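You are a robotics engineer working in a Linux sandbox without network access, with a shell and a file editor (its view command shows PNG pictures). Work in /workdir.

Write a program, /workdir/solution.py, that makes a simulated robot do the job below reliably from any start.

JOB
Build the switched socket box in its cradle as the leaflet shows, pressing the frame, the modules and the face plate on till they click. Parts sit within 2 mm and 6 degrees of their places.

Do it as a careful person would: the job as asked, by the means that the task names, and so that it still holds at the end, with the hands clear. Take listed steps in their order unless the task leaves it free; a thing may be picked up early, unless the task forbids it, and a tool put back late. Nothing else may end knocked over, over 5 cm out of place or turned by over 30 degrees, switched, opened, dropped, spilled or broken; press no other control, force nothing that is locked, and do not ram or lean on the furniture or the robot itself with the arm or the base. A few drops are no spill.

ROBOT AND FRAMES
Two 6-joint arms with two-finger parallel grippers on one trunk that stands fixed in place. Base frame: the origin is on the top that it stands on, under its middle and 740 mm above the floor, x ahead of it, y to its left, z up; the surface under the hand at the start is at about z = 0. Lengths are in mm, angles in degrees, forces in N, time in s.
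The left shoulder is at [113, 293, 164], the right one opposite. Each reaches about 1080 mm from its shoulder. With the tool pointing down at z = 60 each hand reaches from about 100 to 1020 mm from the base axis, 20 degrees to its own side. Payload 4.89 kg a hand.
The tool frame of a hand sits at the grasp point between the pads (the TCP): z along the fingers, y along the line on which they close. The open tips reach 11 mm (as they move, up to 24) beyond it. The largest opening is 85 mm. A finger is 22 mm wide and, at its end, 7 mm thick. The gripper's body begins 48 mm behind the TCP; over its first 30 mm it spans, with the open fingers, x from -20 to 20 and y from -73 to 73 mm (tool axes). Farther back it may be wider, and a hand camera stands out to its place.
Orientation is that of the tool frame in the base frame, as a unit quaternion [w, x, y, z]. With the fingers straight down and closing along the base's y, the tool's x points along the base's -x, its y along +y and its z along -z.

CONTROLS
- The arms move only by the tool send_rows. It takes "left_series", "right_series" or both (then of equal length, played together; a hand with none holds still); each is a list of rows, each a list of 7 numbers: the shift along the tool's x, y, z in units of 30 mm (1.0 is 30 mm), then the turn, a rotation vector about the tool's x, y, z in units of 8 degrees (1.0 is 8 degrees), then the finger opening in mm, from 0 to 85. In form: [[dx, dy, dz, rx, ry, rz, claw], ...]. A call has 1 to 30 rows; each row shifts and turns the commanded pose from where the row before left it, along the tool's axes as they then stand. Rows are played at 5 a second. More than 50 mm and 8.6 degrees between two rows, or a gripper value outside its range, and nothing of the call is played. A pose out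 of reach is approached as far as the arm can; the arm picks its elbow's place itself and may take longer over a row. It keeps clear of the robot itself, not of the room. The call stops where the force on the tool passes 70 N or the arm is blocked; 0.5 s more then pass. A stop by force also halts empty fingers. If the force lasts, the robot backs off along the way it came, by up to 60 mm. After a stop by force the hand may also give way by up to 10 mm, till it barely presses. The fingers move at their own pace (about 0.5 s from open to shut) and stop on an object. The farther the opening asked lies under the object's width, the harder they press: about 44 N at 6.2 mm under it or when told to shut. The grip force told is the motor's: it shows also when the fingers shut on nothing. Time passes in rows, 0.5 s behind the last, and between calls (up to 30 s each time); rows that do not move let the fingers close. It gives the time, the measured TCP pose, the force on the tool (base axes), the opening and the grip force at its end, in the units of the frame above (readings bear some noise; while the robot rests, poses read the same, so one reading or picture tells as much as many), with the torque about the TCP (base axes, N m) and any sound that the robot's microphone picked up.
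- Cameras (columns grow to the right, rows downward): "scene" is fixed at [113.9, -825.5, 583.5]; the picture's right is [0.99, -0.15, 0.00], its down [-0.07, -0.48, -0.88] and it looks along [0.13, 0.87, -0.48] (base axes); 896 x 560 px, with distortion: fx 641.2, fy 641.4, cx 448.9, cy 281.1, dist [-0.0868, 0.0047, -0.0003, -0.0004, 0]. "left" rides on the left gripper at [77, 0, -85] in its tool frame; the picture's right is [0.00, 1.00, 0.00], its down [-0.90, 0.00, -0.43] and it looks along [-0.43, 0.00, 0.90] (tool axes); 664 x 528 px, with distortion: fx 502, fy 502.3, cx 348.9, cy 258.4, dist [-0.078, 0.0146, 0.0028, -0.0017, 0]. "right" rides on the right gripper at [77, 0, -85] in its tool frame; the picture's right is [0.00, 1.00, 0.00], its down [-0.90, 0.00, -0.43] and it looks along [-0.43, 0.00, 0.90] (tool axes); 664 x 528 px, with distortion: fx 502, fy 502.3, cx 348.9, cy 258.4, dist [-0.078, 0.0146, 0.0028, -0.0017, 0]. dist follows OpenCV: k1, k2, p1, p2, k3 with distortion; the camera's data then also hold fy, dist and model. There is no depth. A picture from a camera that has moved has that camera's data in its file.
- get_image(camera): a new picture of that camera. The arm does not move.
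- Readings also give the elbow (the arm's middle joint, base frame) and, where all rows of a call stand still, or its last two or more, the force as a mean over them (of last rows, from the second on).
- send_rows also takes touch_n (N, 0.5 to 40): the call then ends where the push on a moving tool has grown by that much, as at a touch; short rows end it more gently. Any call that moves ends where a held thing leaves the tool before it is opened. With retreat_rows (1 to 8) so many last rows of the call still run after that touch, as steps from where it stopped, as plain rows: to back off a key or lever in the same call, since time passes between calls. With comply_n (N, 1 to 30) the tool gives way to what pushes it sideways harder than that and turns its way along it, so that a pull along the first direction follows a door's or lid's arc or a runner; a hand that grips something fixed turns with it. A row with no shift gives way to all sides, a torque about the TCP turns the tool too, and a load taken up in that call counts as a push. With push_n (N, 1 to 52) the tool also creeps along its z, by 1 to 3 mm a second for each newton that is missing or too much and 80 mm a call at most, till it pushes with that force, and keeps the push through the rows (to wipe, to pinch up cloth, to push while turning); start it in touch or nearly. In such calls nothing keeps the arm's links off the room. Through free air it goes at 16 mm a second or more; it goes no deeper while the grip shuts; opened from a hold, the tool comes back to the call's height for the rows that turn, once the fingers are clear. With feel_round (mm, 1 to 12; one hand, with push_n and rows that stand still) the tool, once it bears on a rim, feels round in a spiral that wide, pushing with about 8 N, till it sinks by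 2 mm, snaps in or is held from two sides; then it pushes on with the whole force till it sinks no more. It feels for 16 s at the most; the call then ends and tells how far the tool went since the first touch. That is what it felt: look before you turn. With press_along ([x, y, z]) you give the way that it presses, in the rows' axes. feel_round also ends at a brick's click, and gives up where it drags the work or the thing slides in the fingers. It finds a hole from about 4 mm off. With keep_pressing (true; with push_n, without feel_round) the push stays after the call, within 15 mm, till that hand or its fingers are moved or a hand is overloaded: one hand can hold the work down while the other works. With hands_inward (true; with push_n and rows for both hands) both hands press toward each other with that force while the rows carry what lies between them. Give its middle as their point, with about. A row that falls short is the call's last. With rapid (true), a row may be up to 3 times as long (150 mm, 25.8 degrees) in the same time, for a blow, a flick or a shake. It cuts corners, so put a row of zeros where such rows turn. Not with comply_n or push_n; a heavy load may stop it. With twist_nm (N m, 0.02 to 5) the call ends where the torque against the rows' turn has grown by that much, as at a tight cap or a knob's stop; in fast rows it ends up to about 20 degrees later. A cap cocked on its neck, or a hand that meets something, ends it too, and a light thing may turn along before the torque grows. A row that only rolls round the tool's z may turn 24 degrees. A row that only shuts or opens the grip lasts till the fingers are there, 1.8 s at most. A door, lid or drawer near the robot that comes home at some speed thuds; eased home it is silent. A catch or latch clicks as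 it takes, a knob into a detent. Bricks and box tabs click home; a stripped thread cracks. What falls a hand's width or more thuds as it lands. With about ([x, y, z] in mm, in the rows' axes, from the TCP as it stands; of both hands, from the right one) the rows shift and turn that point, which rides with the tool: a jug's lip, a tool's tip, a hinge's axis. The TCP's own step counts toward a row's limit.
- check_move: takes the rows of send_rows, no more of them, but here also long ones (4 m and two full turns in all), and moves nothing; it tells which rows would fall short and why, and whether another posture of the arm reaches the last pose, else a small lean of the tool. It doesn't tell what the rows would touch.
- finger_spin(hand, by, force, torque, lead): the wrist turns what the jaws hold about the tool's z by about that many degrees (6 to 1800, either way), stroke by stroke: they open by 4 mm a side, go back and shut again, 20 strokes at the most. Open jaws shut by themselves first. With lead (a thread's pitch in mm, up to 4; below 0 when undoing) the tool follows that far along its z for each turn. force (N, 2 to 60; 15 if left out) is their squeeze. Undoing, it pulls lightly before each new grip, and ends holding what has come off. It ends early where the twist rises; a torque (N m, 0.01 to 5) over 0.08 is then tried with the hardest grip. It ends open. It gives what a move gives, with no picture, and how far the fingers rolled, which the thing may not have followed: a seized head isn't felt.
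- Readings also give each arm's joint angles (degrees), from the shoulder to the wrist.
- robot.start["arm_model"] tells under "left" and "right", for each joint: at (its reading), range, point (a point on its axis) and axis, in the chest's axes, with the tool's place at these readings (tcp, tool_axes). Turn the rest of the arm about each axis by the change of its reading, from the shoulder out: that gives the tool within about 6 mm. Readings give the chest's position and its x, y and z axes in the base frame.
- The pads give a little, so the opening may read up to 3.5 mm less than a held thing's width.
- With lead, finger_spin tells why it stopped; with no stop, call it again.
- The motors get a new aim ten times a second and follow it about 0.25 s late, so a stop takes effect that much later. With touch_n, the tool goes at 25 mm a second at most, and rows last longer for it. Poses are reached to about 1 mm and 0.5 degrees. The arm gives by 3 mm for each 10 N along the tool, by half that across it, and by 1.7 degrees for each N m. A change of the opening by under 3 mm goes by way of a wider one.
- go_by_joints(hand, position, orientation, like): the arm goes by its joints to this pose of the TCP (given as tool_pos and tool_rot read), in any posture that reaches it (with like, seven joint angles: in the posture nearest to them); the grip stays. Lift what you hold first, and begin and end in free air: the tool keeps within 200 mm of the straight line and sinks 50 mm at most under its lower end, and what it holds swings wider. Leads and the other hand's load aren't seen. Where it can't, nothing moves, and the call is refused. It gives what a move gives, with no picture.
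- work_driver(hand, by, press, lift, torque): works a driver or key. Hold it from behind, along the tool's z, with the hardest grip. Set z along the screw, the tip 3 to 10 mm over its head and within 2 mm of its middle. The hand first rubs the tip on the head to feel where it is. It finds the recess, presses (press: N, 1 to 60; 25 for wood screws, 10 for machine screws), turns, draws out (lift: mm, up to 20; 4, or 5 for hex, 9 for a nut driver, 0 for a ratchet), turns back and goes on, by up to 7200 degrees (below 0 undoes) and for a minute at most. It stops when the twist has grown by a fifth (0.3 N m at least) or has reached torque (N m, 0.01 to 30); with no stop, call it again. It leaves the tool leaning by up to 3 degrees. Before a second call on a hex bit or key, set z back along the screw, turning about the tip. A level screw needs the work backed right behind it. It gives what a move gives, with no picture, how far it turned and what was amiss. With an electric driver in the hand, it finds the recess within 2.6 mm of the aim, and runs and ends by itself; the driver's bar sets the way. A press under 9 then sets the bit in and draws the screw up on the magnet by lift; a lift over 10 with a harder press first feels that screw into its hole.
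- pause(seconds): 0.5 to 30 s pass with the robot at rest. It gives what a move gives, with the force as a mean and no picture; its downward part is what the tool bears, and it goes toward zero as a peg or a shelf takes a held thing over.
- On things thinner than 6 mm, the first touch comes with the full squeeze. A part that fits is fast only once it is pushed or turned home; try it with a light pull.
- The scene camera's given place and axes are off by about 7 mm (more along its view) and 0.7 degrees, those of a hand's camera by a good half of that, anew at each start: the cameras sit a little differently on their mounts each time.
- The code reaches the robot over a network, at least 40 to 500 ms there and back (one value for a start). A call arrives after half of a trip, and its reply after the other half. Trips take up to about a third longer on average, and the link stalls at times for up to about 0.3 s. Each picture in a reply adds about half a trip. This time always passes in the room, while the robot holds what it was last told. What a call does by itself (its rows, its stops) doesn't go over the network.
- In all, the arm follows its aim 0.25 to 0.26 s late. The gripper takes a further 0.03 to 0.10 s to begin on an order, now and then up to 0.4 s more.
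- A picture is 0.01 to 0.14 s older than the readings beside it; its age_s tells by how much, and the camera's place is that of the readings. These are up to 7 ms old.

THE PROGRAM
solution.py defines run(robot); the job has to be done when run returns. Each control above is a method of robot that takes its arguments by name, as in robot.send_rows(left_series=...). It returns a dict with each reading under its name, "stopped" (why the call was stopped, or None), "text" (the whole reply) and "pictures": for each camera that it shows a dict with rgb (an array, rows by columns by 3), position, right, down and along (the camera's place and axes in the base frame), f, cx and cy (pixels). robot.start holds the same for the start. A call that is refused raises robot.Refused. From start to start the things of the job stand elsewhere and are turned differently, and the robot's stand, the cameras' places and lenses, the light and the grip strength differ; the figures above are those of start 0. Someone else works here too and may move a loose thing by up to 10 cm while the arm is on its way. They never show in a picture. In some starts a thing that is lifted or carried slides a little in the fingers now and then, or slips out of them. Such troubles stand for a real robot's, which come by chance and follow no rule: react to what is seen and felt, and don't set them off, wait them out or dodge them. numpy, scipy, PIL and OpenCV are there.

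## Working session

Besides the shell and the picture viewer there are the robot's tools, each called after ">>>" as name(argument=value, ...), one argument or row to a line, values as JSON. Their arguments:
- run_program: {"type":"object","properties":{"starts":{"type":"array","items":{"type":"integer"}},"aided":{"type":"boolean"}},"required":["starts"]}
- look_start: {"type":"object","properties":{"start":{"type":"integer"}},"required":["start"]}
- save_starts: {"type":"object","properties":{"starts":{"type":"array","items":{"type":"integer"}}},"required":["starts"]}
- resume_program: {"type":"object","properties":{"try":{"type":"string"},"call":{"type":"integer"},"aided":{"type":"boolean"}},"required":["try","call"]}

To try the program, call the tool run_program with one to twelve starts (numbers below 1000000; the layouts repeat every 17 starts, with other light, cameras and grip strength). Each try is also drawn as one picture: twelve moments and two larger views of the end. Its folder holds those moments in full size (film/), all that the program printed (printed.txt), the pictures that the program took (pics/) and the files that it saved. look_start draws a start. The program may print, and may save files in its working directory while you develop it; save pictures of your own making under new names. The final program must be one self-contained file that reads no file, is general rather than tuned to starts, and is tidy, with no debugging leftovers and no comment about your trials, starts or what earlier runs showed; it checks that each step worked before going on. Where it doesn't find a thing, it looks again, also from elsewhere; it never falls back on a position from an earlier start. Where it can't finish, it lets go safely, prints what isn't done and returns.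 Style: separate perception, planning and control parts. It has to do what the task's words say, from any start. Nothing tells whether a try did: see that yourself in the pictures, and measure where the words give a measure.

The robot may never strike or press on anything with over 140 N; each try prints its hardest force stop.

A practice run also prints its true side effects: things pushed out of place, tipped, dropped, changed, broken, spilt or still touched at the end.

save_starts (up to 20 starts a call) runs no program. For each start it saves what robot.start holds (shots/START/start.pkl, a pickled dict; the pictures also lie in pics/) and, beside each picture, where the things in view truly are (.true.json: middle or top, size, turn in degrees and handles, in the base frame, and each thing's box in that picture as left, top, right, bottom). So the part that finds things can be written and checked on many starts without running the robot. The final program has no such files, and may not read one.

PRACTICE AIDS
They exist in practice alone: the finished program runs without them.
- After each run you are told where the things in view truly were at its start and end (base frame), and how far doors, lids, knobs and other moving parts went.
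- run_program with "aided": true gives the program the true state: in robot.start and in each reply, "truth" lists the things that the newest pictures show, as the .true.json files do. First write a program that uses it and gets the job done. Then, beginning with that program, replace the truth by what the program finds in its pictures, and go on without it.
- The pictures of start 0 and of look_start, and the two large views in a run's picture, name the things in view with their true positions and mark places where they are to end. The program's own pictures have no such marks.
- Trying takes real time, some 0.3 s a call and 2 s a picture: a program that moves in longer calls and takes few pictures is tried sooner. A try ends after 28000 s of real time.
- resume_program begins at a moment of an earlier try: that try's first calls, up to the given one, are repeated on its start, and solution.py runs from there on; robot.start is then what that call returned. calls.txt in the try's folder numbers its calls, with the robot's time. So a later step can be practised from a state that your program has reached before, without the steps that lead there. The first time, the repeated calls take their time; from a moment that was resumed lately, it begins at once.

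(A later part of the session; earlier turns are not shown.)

View /tmp/m0.png

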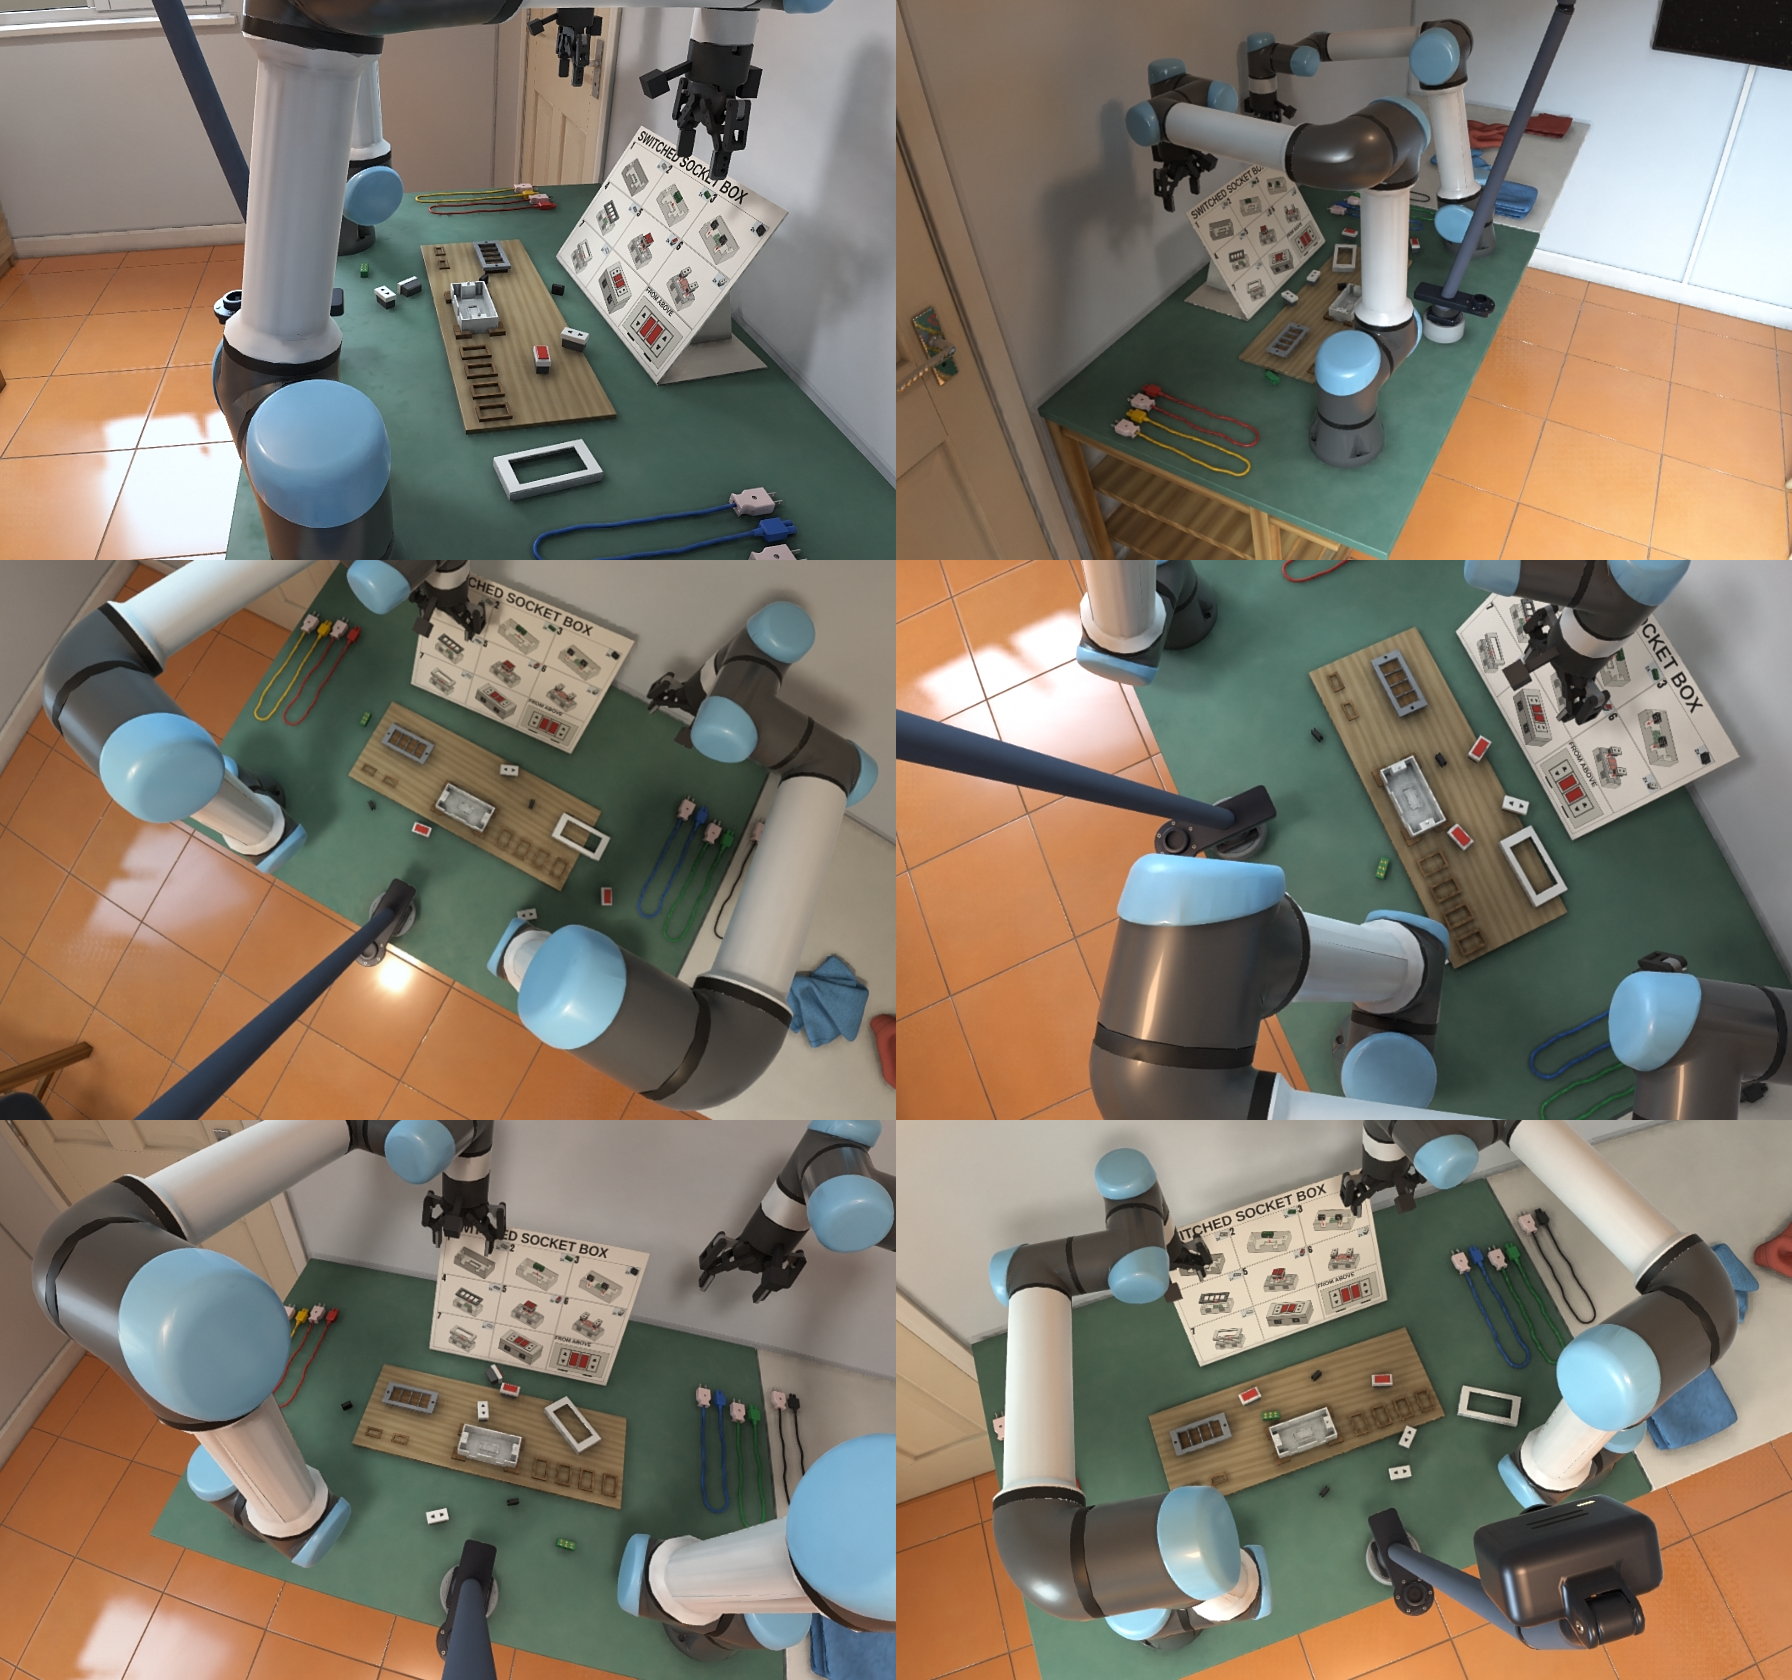

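```bash
mkdir -p /workdir/dev && cd /workdir && cat > dev/base0.py <<'EOF'
import numpy as np, pickle, json
from scipy.spatial.transform import Rotation as Rot
from PIL import Image
def q2R(q): return Rot.from_quat([q[1],q[2],q[3],q[0]]).as_matrix()
def R2q(R):
    q=Rot.from_matrix(R).as_quat(); return [q[3],q[0],q[1],q[2]]
DOWN=np.diag([-1.,1,-1])
def Rz(a): return Rot.from_euler('z',a,degrees=True).as_matrix()
def Ry(a): return Rot.from_euler('y',a,degrees=True).as_matrix()
def Rx(a): return Rot.from_euler('x',a,degrees=True).as_matrix()
CAM_P=np.array([77.,0,-85]); 
CAM_R=np.array([[0,1,0],[-.903,0,-.4297],[-.4297,0,.903]]).T
class Arm:
    def __init__(s,robot,side):
        s.r=robot; s.side=side; s.upd(robot.start); s.claw=85
    def upd(s,o):
        s.o=o; s.p=np.array(o[s.side+'_tool_pos']); s.R=q2R(o[s.side+'_tool_rot'])
    def rows(s,p,R,step=40,ang=8,claw=None):
        if claw is not None: s.claw=claw
        p=np.array(p,float)
        rv=Rot.from_matrix(s.R.T@R).as_rotvec()
        n=max(1,int(np.ceil(max(np.linalg.norm(p-s.p)/step,np.degrees(np.linalg.norm(rv))/ang))))
        out=[];Rc=s.R
        for i in range(n):
            d=Rc.T@(p-s.p)/n
            out.append([*(d/30),*(np.degrees(rv)/n/8),s.claw]); Rc=Rc@Rot.from_rotvec(rv/n).as_matrix()
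        return [[float(x) for x in r] for r in out]
    def move(s,p,R=None,step=40,ang=8,claw=None,**k):
        if R is None: R=s.R
        rows=s.rows(p,R,step,ang,claw)
        for i in range(0,len(rows),30):
            o=s.r.send_rows(**{s.side+'_series':rows[i:i+30]},**k); s.upd(o)
            if o['stopped']: print('STOP',o['stopped']); break
        return o
    def look(s,target,dist,yaw=0,tilt=0):
        # camera axis tilted by tilt from vertical toward +x (turned by yaw)
        R=Rz(yaw)@Ry(25.45-tilt)@DOWN
        a=R@CAM_R[:,2]
        c=np.array(target)-a*dist
        return s.move(c-R@CAM_P,R)
    def pic(s,name):
        o=s.r.get_image(camera=s.side)
        p=o['pictures'][s.side]
        Image.fromarray(p['rgb']).save(name+'.png')
        pickle.dump(o,open(name+'.pkl','wb'))
        return o
EOF
cat dev/base0.py > solution.py; cat >> solution.py <<'EOF'
def run(robot):
    L=Arm(robot,'left'); R=Arm(robot,'right')
    o=R.move([400,-87,325]); print(o['text']); print(o.keys(), o['pictures'].keys())
    R.look([600,70,133],400,0,45); o=R.pic('leaf'); print(o['text']); print(o.get('truth'))
    for i,dy in enumerate([130,0,-130]):
        for j,dz in enumerate([60,-20,-90]):
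            R.look([585+dz*0.7,70+dy,133+dz],230,0,45); R.pic(f'leaf{i}{j}')
    R.look([285,75,30],300,0,25); R.pic('box300')
    R.look([285,75,30],200,0,25); R.pic('box200')
    R.look([285,75,30],200,0,0); R.pic('box200v')
    R.look([285,75,30],200,90,35); R.pic('box200y')
    R.look([285,75,30],200,0,45); R.pic('box200t')
    R.look([355,265,23],200,0,25); R.pic('frame200')
    R.look([355,265,23],250,0,25)
    R.look([380,-70,23],200,0,25); R.pic('mod200')
    R.look([313,-287,8],200,0,25); R.pic('plate200')
EOF
```

```text
(no output)
```

>>> run_program(
  starts=[0],
  aided=true,
)

```text
start 0: the program ran to its end; ended at 43 s after 38 calls; force stops 0; side effects: none; picture: runs/002_start0/film.png
truly, at the start (base frame, mm): green terminal block middle [108.0, 264.0, 8.0], turned -95.0 degrees; black cord entry middle [322.0, 173.0, 18.0], turned -129.0 degrees; black cord entry middle [453.0, 136.0, 9.0], turned -30.0 degrees; grey mounting frame middle [355.0, 265.0, 23.0], turned -90.0 degrees; outlet module middle [141.0, 143.0, 14.0], turned -153.0 degrees; red switch module middle [359.0, -88.0, 24.0], turned -9.0 degrees; red switch module middle [187.0, 182.0, 10.0], turned -56.0 degrees; outlet module middle [424.0, -44.0, 23.0], turned 52.0 degrees; face plate middle [313.0, -287.0, 8.0], turned 7.0 degrees; socket leaflet middle [600.0, 70.0, 133.0], turned -86.0 degrees; red connector middle [540.0, 530.0, 7.0], turned -179.0 degrees; red lead plug middle [543.0, 570.0, 8.0], turned -178.0 degrees; yellow connector middle [520.0, 605.0, 7.0], turned 172.0 degrees; yellow lead plug middle [523.0, 645.0, 8.0], turned 180.0 degrees; red lead middle [387.0, 551.0, 3.0]; yellow lead middle [367.0, 625.0, 3.0]
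truly, at the end (base frame, mm): outlet module middle [141.0, 143.0, 14.0], turned -153.0 degrees; face plate middle [313.0, -287.0, 8.0], turned 7.0 degrees; blue lead middle [387.0, -400.0, 3.0]; green lead middle [367.0, -480.0, 3.0]; blue lead plug middle [543.0, -380.0, 8.0], turned 179.0 degrees; blue connector middle [540.0, -420.0, 7.0], turned 180.0 degrees; green lead plug middle [523.0, -460.0, 8.0], turned 180.0 degrees; red connector middle [540.0, 530.0, 7.0], turned -179.0 degrees; red lead plug middle [543.0, 570.0, 8.0], turned -178.0 degrees; yellow connector middle [520.0, 605.0, 7.0], turned 172.0 degrees; yellow lead plug middle [523.0, 645.0, 8.0], turned 180.0 degrees; red lead middle [387.0, 551.0, 3.0]; socket work board middle [330.0, 75.0, 10.0], turned -90.0 degrees; yellow lead middle [367.0, 625.0, 3.0]
t_torque', 'right_opening', 'right_grasp_force', 'right_joint angles', 'right_elbow', "right joints allow a turn about the tool's z of", 'chest position', 'chest axes', 'truth', 'pictures']) dict_keys([])
taken
[{'name': 'green terminal block', 'centre': [108.0, 264.0, 8.0], 'size': [34.0, 14.0, 15.0], 'yaw': -95.0, 'tilt': 0, 'foot_top_z': [0.0, 15.0]}, {'name': 'black cord entry', 'centre': [322.0, 173.0, 18.0], 'size': [22.0, 9.0, 18.0], 'yaw': -129.0, 'tilt': 0, 'foot_top_z': [9.0, 27.0]}, {'name': 'black cord entry', 'centre': [453.0, 136.0, 9.0], 'size': [22.0, 9.0, 18.0], 'yaw': -30.0, 'tilt': 0, 'foot_top_z': [0.0, 18.0]}, {'name': 'grey mounting frame', 'centre': [355.0, 265.0, 23.0], 'size': [113.0, 53.0, 7.0], 'yaw': -90.0, 'tilt': 0, 'foot_top_z': [19.0, 26.0]}, {'name': 'outlet module', 'centre': [141.0, 143.0, 14.0], 'size': [21.0, 40.0, 27.0], 'yaw': -153.0, 'tilt': 0, 'foot_top_z': [0.0, 27.0]}, {'name': 'red switch module',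 'centre': [359.0, -88.0, 24.0], 'size': [21.0, 40.0, 30.0], 'yaw': -9.0, 'tilt': 0, 'foot_top_z': [9.0, 39.0]}, {'name': 'red switch module', 'centre': [187.0, 182.0, 10.0], 'size': [21.0, 40.0, 30.0], 'yaw': -56.0, 'tilt': 84, 'foot_top_z': [-2.0, 23.0]}, {'name': 'outlet module', 'centre': [424.0, -44.0, 23.0], 'size': [21.0, 40.0, 27.0], 'yaw': 52.0, 'tilt': 0, 'foot_top_z': [9.0, 36.0]}, {'name': 'face plate', 'centre': [313.0, -287.0, 8.0], 'size': [120.0, 60.0, 15.0], 'yaw': 7.0, 'tilt': 0, 'foot_top_z': [0.0, 15.0]}, {'name': 'red connector', 'centre': [540.0, 530.0, 7.0], 'size': [13.0, 21.0, 52.0], 'yaw': -179.0, 'tilt': 90, 'foot_top_z': [0.0, 13.0]}, {'name': 'red lead plug', 'centre': [543.0, 570.0, 8.0], 'size': [16.0, 28.0, 58.0], 'yaw': -178.0, 'tilt': 90, 'foot_top_z': [0.0, 16.0]}, {'name': 'socket leaflet', 'centre': [600.0, 70.0, 133.0], 'size': [420.0, 193.0, 265.0], 'yaw': -86.0, 'tilt': 0, 'foot_top_z': [0.0, 265.0]}, {'name': 'yellow connector', 'centre': [520.0, 605.0, 7.0], 'size': [13.0, 21.0, 52.0], 'yaw': 172.0, 'tilt': 90, 'foot_top_z': [0.0, 13.0]}, {'name': 'yellow lead plug', 'centre': [523.0, 645.0, 8.0], 'size': [16.0, 28.0, 58.0], 'yaw': 180.0, 'tilt': 90, 'foot_top_z': [0.0, 16.0]}, {'name': 'red lead', 'centre': [387.0, 551.0, 3.0], 'corners': [[272.0, 567.0, 2.0], [275.0, 536.0, 2.0], [515.0, 530.0, 7.0], [515.0, 570.0, 8.0]], 'top_z': 8.0}, {'name': 'socket back shell', 'centre': [285.0, 75.0, 27.0], 'size': [120.0, 60.0, 36.0], 'yaw': -90.0, 'tilt': 0, 'foot_top_z': [9.0, 46.0]}]
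```

```bash
cd /workdir/runs/002_start0; ls . *; cat printed.txt | cut -c1-600 | head -40; cat calls.txt | head
```

```text
box200.pkl
box200.png
box200t.pkl
box200t.png
box200v.pkl
box200v.png
box200y.pkl
box200y.png
box300.pkl
box300.png
calls.txt
film.png
frame200.pkl
frame200.png
leaf.pkl
leaf.png
leaf00.pkl
leaf00.png
leaf01.pkl
leaf01.png
leaf02.pkl
leaf02.png
leaf10.pkl
leaf10.png
leaf11.pkl
leaf11.png
leaf12.pkl
leaf12.png
leaf20.pkl
leaf20.png
leaf21.pkl
leaf21.png
leaf22.pkl
leaf22.png
mod200.pkl
mod200.png
plate200.pkl
plate200.png
printed.txt
solution.py

.:
box200.pkl
box200.png
box200t.pkl
box200t.png
box200v.pkl
box200v.png
box200y.pkl
box200y.png
box300.pkl
box300.png
calls.txt
film
film.png
frame200.pkl
frame200.png
leaf.pkl
leaf.png
leaf00.pkl
leaf00.png
leaf01.pkl
leaf01.png
leaf02.pkl
leaf02.png
leaf10.pkl
leaf10.png
leaf11.pkl
leaf11.png
leaf12.pkl
leaf12.png
leaf20.pkl
leaf20.png
leaf21.pkl
leaf21.png
leaf22.pkl
leaf22.png
mod200.pkl
mod200.png
pics
plate200.pkl
plate200.png
printed.txt
solution.py

film:
00_0s.png
01_5s.png
02_5s.png
03_11s.png
04_17s.png
05_23s.png
06_23s.png
07_30s.png
08_36s.png
09_43s.png
10_43s.png
11_43s.png

pics:
000_left.json
000_left.png
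000_right.json
000_right.png
000_scene.json
000_scene.png
003_right.json
003_right.png
006_right.json
006_right.png
008_right.json
008_right.png
010_right.json
010_right.png
013_right.json
013_right.png
015_right.json
015_right.png
017_right.json
017_right.png
020_right.json
020_right.png
022_right.json
022_right.png
024_right.json
024_right.png
027_right.json
027_right.png
029_right.json
029_right.png
031_right.json
031_right.png
034_right.json
034_right.png
036_right.json
036_right.png
039_right.json
039_right.png
042_right.json
042_right.png
045_right.json
045_right.png
clock: 1.5
left_tool_pos: [559.5, 482.6, 317.9]
left_tool_rot: [0.0, 0.0, 1.0, 0.0]
left_contact_force: [0.1, 0.3, -0.2]
left_wrist_torque: [0.01, 0.0, 0.03]
left_opening: 85.1
left_grasp_force: 0.1
left_joint angles: [-22.6, -0.8, 0.0, 95.0, 94.2, 90.0, -22.6]
left_elbow: [56.9, 410.8, 588.7]
right_tool_pos: [400.9, -87.3, 326.0]
right_tool_rot: [0.002, 0.0, 1.0, 0.0]
right_contact_force: [-0.7, 0.8, 0.8]
right_wrist_torque: [0.03, 0.0, 0.03]
right_opening: 85.3
right_grasp_force: 0.1
right_joint angles: [28.0, -4.7, 0.0, 97.7, 93.2, 90.1, 28.0]
right_elbow: [26.9, -430.5, 587.9]
right joints allow a turn about the tool's z of: [140.0, -200.0]
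chest position: [-0.0, 0.0, 164.1]
chest axes: [[1.0, 0.0, 0.0], [0.0, 1.0, 0.0], [0.0, 0.0, 1.0]]
dict_keys(['stopped', 'text', 'clock', 'left_tool_pos', 'left_tool_rot', 'left_contact_force', 'left_wrist_torque', 'left_opening', 'left_grasp_force', 'left_joint angles', 'left_elbow', 'right_tool_pos', 'right_tool_rot', 'right_contact_force', 'right_wrist_torque', 'right_opening', 'right_grasp_force', 'right_joint angles', 'right_elbow', "right joints allow a turn about the tool's z of", 'chest position', 'chest axes', 'truth', 'pictures']) dict_keys([])
taken
[{'name': 'green terminal block', 'centre': [108.0, 264.0, 8.0], 'size': [34.0, 14.0, 15.0], 'yaw': -95.0, 'tilt': 0, 'foot_top_z': [0.0, 15.0]}, {'name': 'black cord entry', 'centre': [322.0, 173.0, 18.0], 'size': [22.0, 9.0, 18.0], 'yaw': -129.0, 'tilt': 0, 'foot_top_z': [9.0, 27.0]}, {'name': 'black cord entry', 'centre': [453.0, 136.0, 9.0], 'size': [22.0, 9.0, 18.0], 'yaw': -30.0, 'tilt': 0, 'foot_top_z': [0.0, 18.0]}, {'name': 'grey mounting frame', 'centre': [355.0, 265.0, 23.0], 'size': [113.0, 53.0, 7.0], 'yaw': -90.0, 'tilt': 0, 'foot_top_z': [19.0, 26.0]}, {'name': 'outlet module', 
1 1.5 s send_rows
2 3.1 s send_rows
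3 3.2 s get_image
4 5.3 s send_rows
5 5.4 s get_image
6 7.2 s send_rows
7 7.3 s get_image
8 8.9 s send_rows
9 9.1 s get_image
10 11.3 s send_rows
```

```bash
cd /workdir/runs/002_start0; python3 -c "
from PIL import Image
W=Image.new('RGB',(664*3,528*3))
for i in range(3):
  for j in range(3):
    W.paste(Image.open(f'leaf{i}{j}.png').rotate(180),(i*664,j*528))
W.save('/tmp/a.png')
Image.open('leaf.png').rotate(180).resize((1328,1056),Image.LANCZOS).save('/tmp/b.png')
"
```

```text
(no output)
```

View /tmp/a.png

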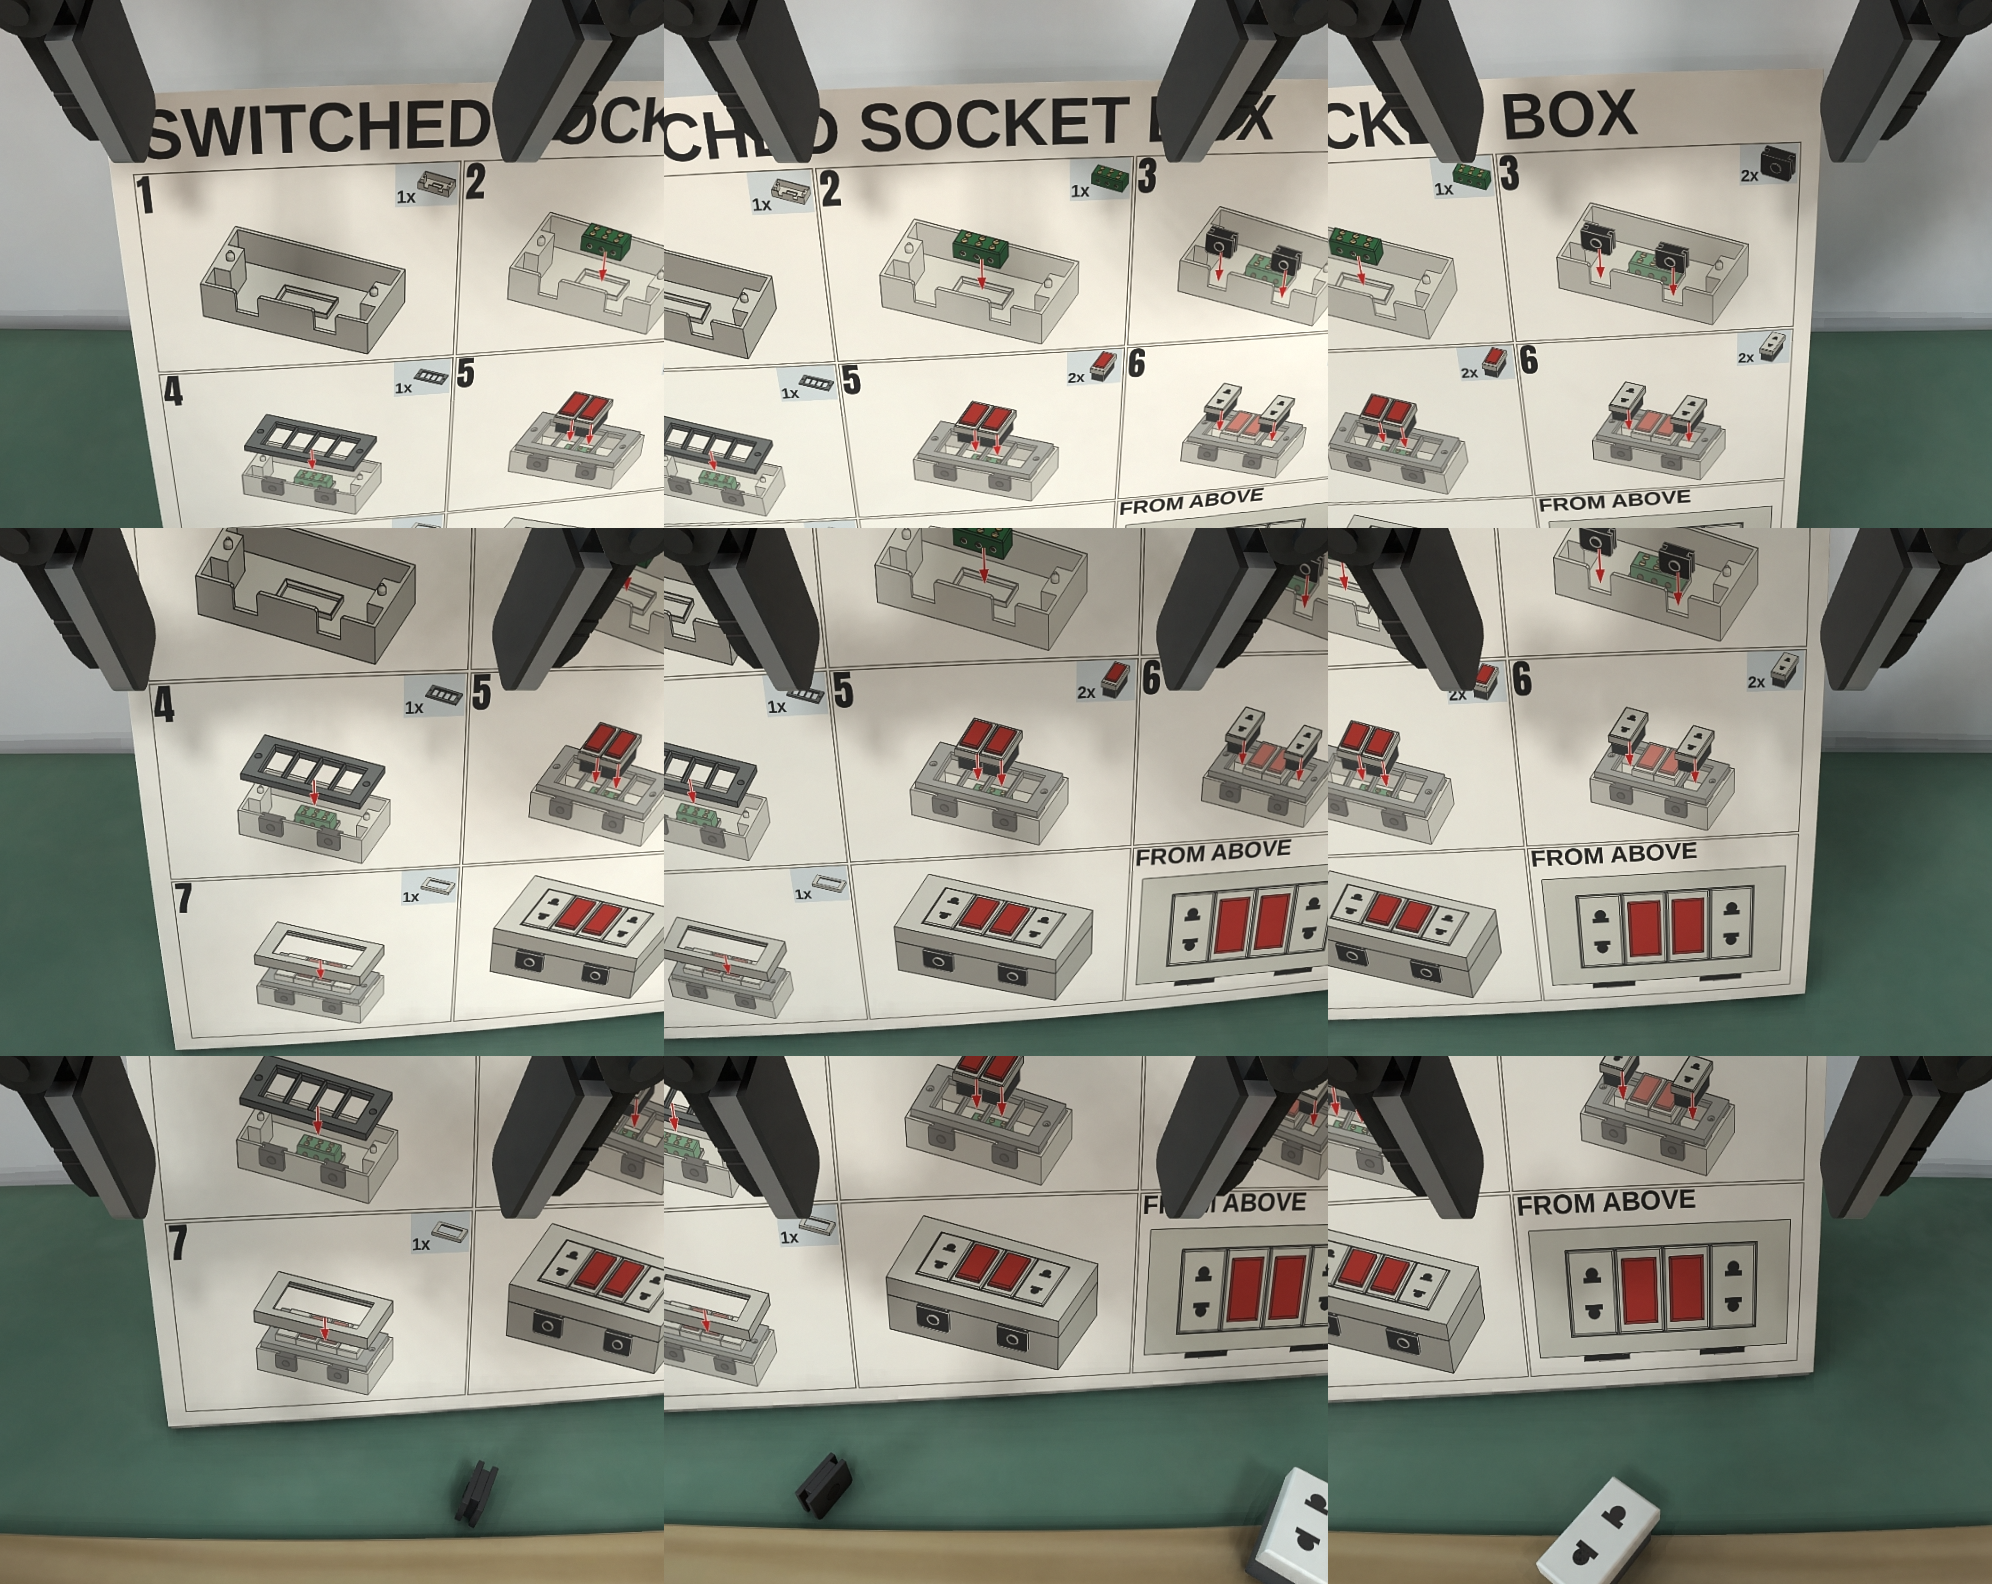

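View /tmp/b.png

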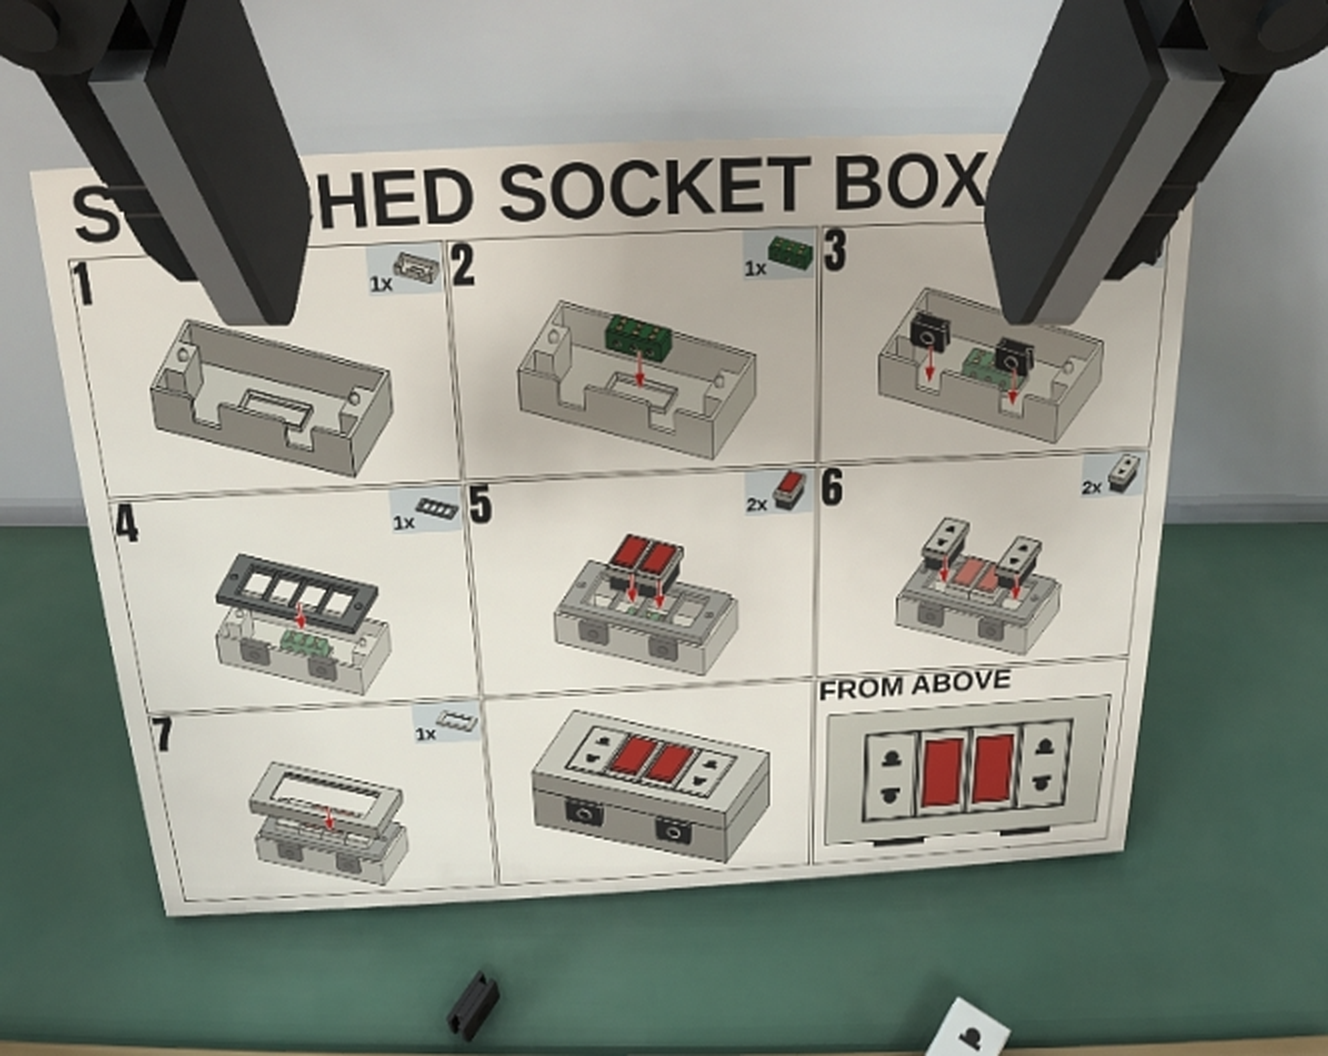

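```bash
cd /workdir/runs/002_start0; python3 -c "
from PIL import Image
W=Image.new('RGB',(664*3,528*3))
for k,n in enumerate('box300 box200 box200v box200y box200t frame200 mod200 plate200'.split()):
    W.paste(Image.open(f'{n}.png').rotate(180),(k%3*664,k//3*528))
W.save('/tmp/a.png')
"
```

```text
(no output)
```

View /tmp/a.png

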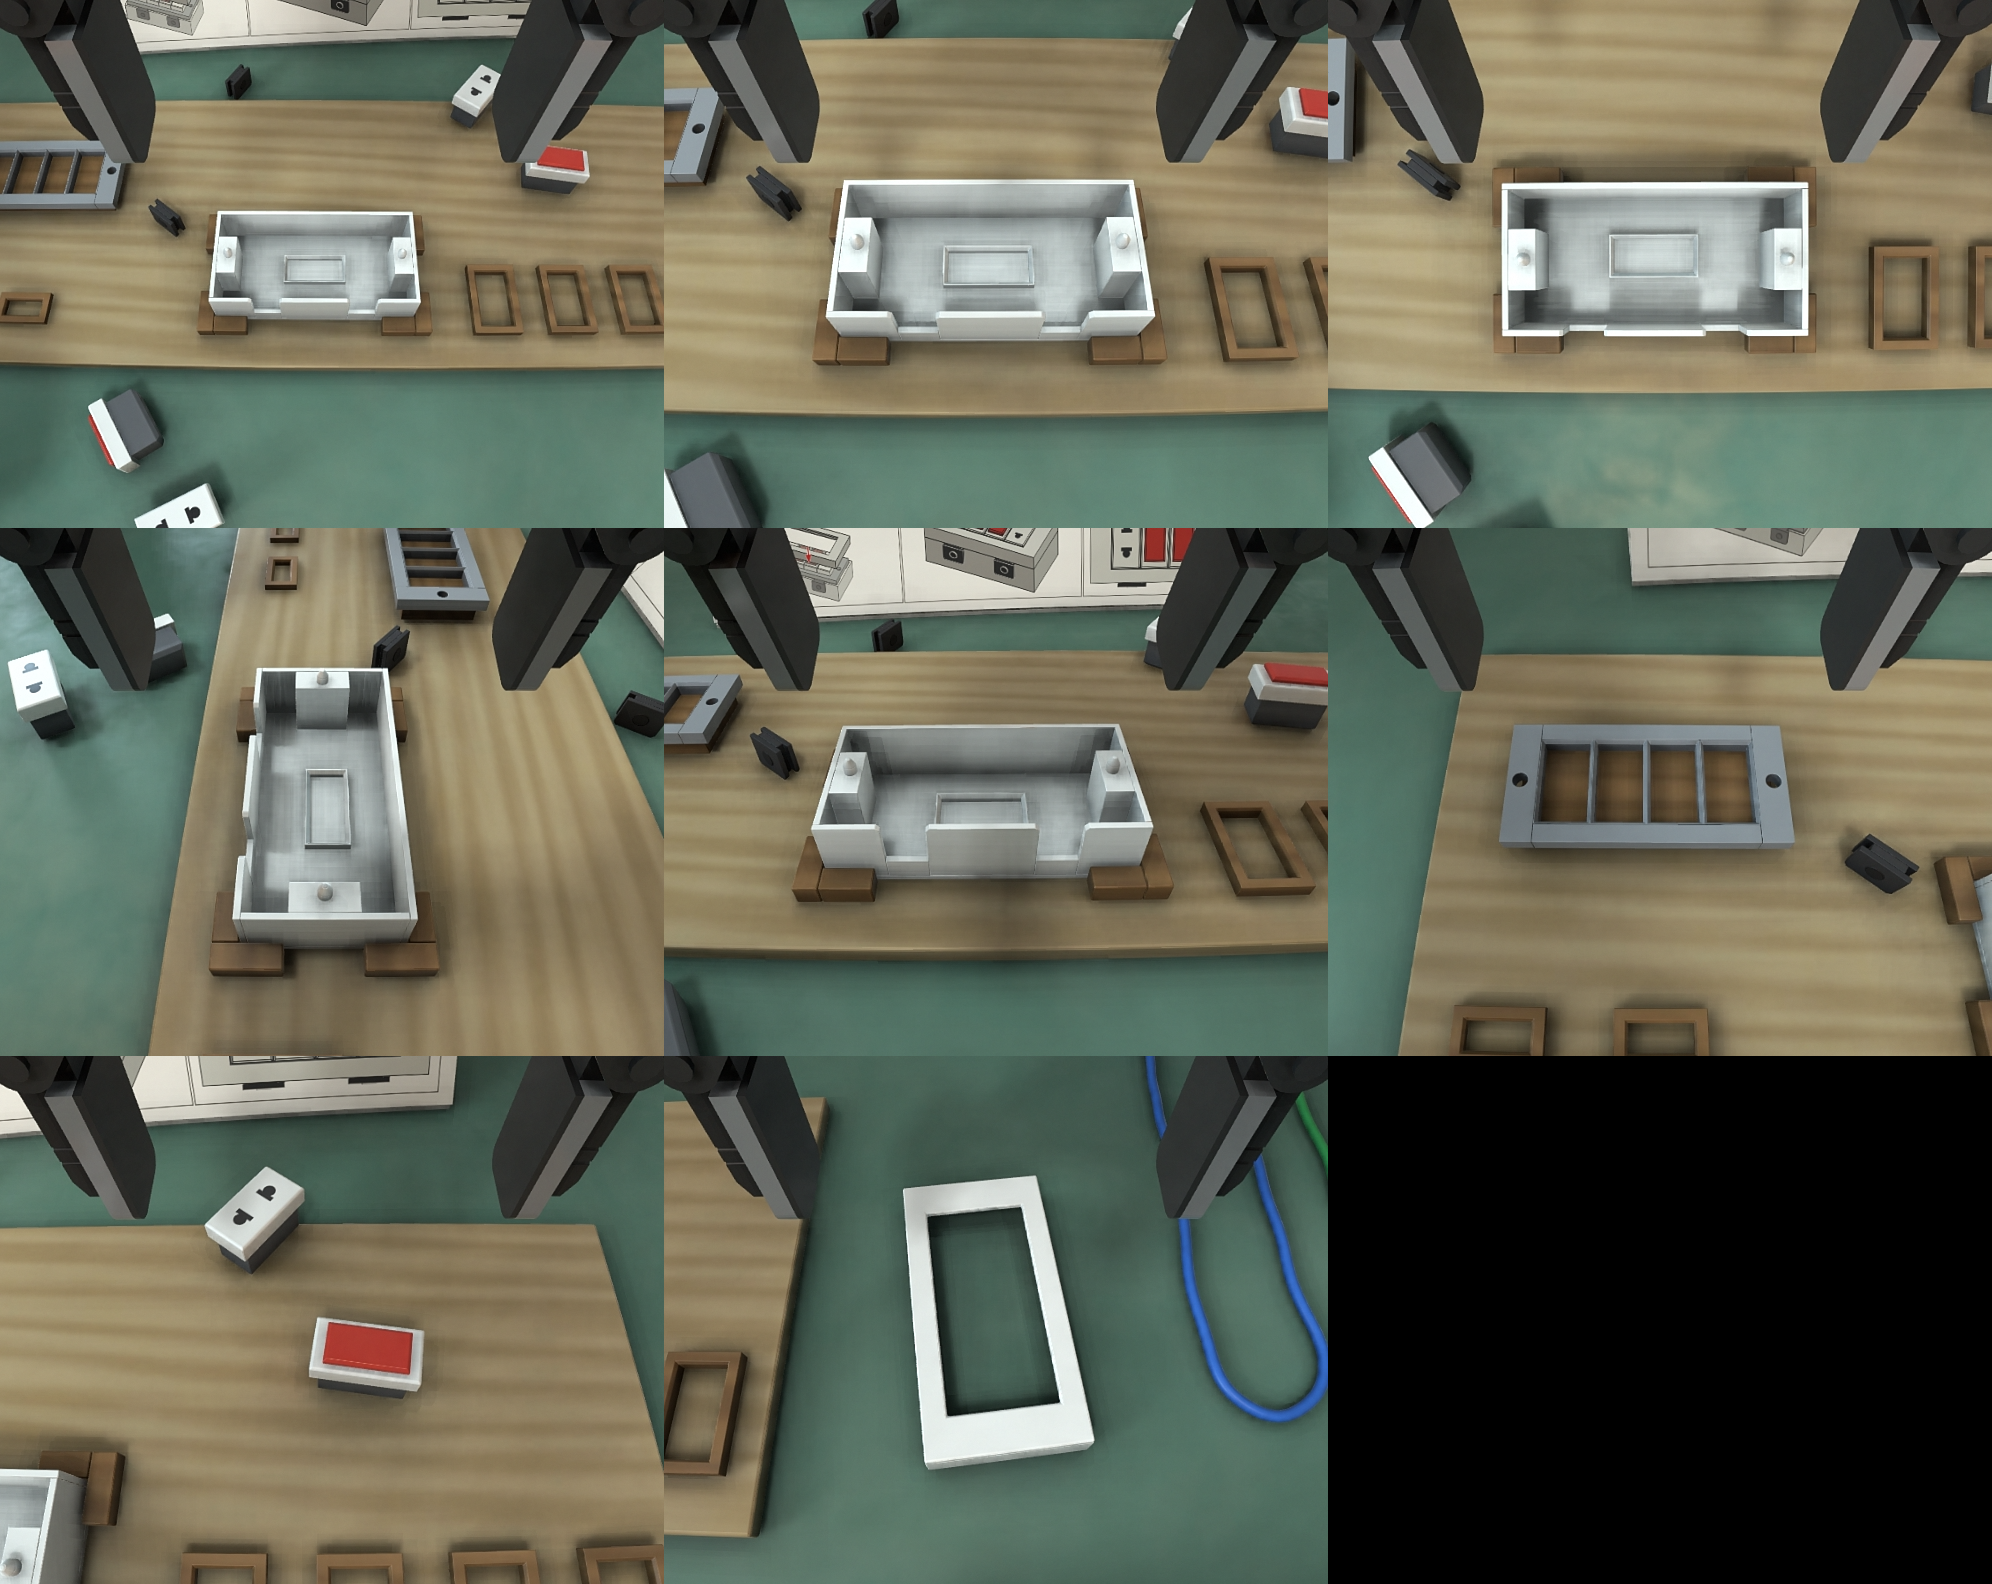

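```bash
cd /workdir; cat dev/base0.py > solution.py; cat >> solution.py <<'EOF'
def run(robot):
    L=Arm(robot,'left'); R=Arm(robot,'right')
    R.move([400,-87,325])
    def tour(name,c,views):
        for d,yaw,tilt in views:
            R.move(R.p*[1,1,0]+[0,0,max(R.p[2],130)])
            Rt=Rz(yaw)@Ry(25.45-tilt)@DOWN
            p=np.array(c)-Rt@CAM_R[:,2]*d-Rt@CAM_P
            R.move([p[0],p[1],max(p[2],130)],Rt)
            R.look(c,d,yaw,tilt); R.pic(f'{name}_{d}_{yaw}_{tilt}')
    tour('box',[285,75,30],[(190,0,25),(190,0,0),(180,0,50),(200,90,25),(200,90,0),(200,150,25),(200,45,45),(200,-45,25),(200,-90,25),(200,-90,45),(300,0,10)])
    tour('cord',[322,173,18],[(150,-39,25),(150,-39,55),(150,-129,25),(150,0,0),(150,51,45),(150,141,50)])
    tour('frame',[355,265,23],[(170,90,25),(170,90,50),(170,0,0),(170,0,55)])
    tour('term',[108,264,8],[(150,0,0),(150,85,25),(150,85,50),(150,175,45)])
    tour('side',[187,182,10],[(150,124,50),(150,34,40),(150,34,0),(150,-56,45)])
    tour('sw',[359,-88,24],[(150,-9,0),(150,-9,55),(150,81,55),(150,-99,45)])
    tour('out',[424,-44,23],[(150,52,0),(150,52,55),(150,-38,55)])
    tour('plate',[313,-287,8],[(180,7,0),(180,7,50),(180,-83,50)])
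EOF
python3 -c "
from PIL import Image
import json
W=Image.new('RGB',(330*6,300*3))
for i in range(17):
    t=[t for t in json.load(open(f'shots/{i}/pics/000_scene.true.json'))['things'] if 'leaflet' in t['name']]
    im=Image.open(f'shots/{i}/pics/000_scene.png')
    if t: im=im.crop(t[0]['box'])
    W.paste(im.resize((330,300),Image.LANCZOS),(i%6*330,i//6*300))
W.save('/tmp/a.png')
"
```

```text
(no output)
```

>>> run_program(
  starts=[0],
  aided=true,
)

```text
start 0: the program ran to its end; ended at 176 s after 157 calls; force stops 0; side effects: none; picture: runs/003_start0/film.png
truly, at the start (base frame, mm): green terminal block middle [108.0, 264.0, 8.0], turned -95.0 degrees; black cord entry middle [322.0, 173.0, 18.0], turned -129.0 degrees; black cord entry middle [453.0, 136.0, 9.0], turned -30.0 degrees; grey mounting frame middle [355.0, 265.0, 23.0], turned -90.0 degrees; outlet module middle [141.0, 143.0, 14.0], turned -153.0 degrees; red switch module middle [359.0, -88.0, 24.0], turned -9.0 degrees; red switch module middle [187.0, 182.0, 10.0], turned -56.0 degrees; outlet module middle [424.0, -44.0, 23.0], turned 52.0 degrees; face plate middle [313.0, -287.0, 8.0], turned 7.0 degrees; socket leaflet middle [600.0, 70.0, 133.0], turned -86.0 degrees; red connector middle [540.0, 530.0, 7.0], turned -179.0 degrees; red lead plug middle [543.0, 570.0, 8.0], turned -178.0 degrees; yellow connector middle [520.0, 605.0, 7.0], turned 172.0 degrees; yellow lead plug middle [523.0, 645.0, 8.0], turned 180.0 degrees; red lead middle [387.0, 551.0, 3.0]; yellow lead middle [367.0, 625.0, 3.0]
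truly, at the end (base frame, mm): green terminal block middle [108.0, 264.0, 8.0], turned -95.0 degrees; black cord entry middle [322.0, 173.0, 18.0], turned -129.0 degrees; outlet module middle [141.0, 143.0, 14.0], turned -153.0 degrees; red switch module middle [359.0, -88.0, 24.0], turned -9.0 degrees; red switch module middle [187.0, 182.0, 10.0], turned -56.0 degrees; outlet module middle [424.0, -44.0, 23.0], turned 52.0 degrees; face plate middle [383.0, -275.0, 8.0], turned 7.0 degrees; blue lead middle [387.0, -400.0, 3.0]; green lead middle [367.0, -480.0, 3.0]; blue lead plug middle [543.0, -380.0, 8.0], turned 179.0 degrees; blue connector middle [540.0, -420.0, 7.0], turned 180.0 degrees; green lead plug middle [523.0, -460.0, 8.0], turned 180.0 degrees; red connector middle [540.0, 530.0, 7.0], turned -179.0 degrees; red lead plug middle [543.0, 570.0, 8.0], turned -178.0 degrees; socket back shell middle [285.0, 75.0, 27.0], turned -90.0 degrees; yellow connector middle [520.0, 605.0, 7.0], turned 172.0 degrees
```

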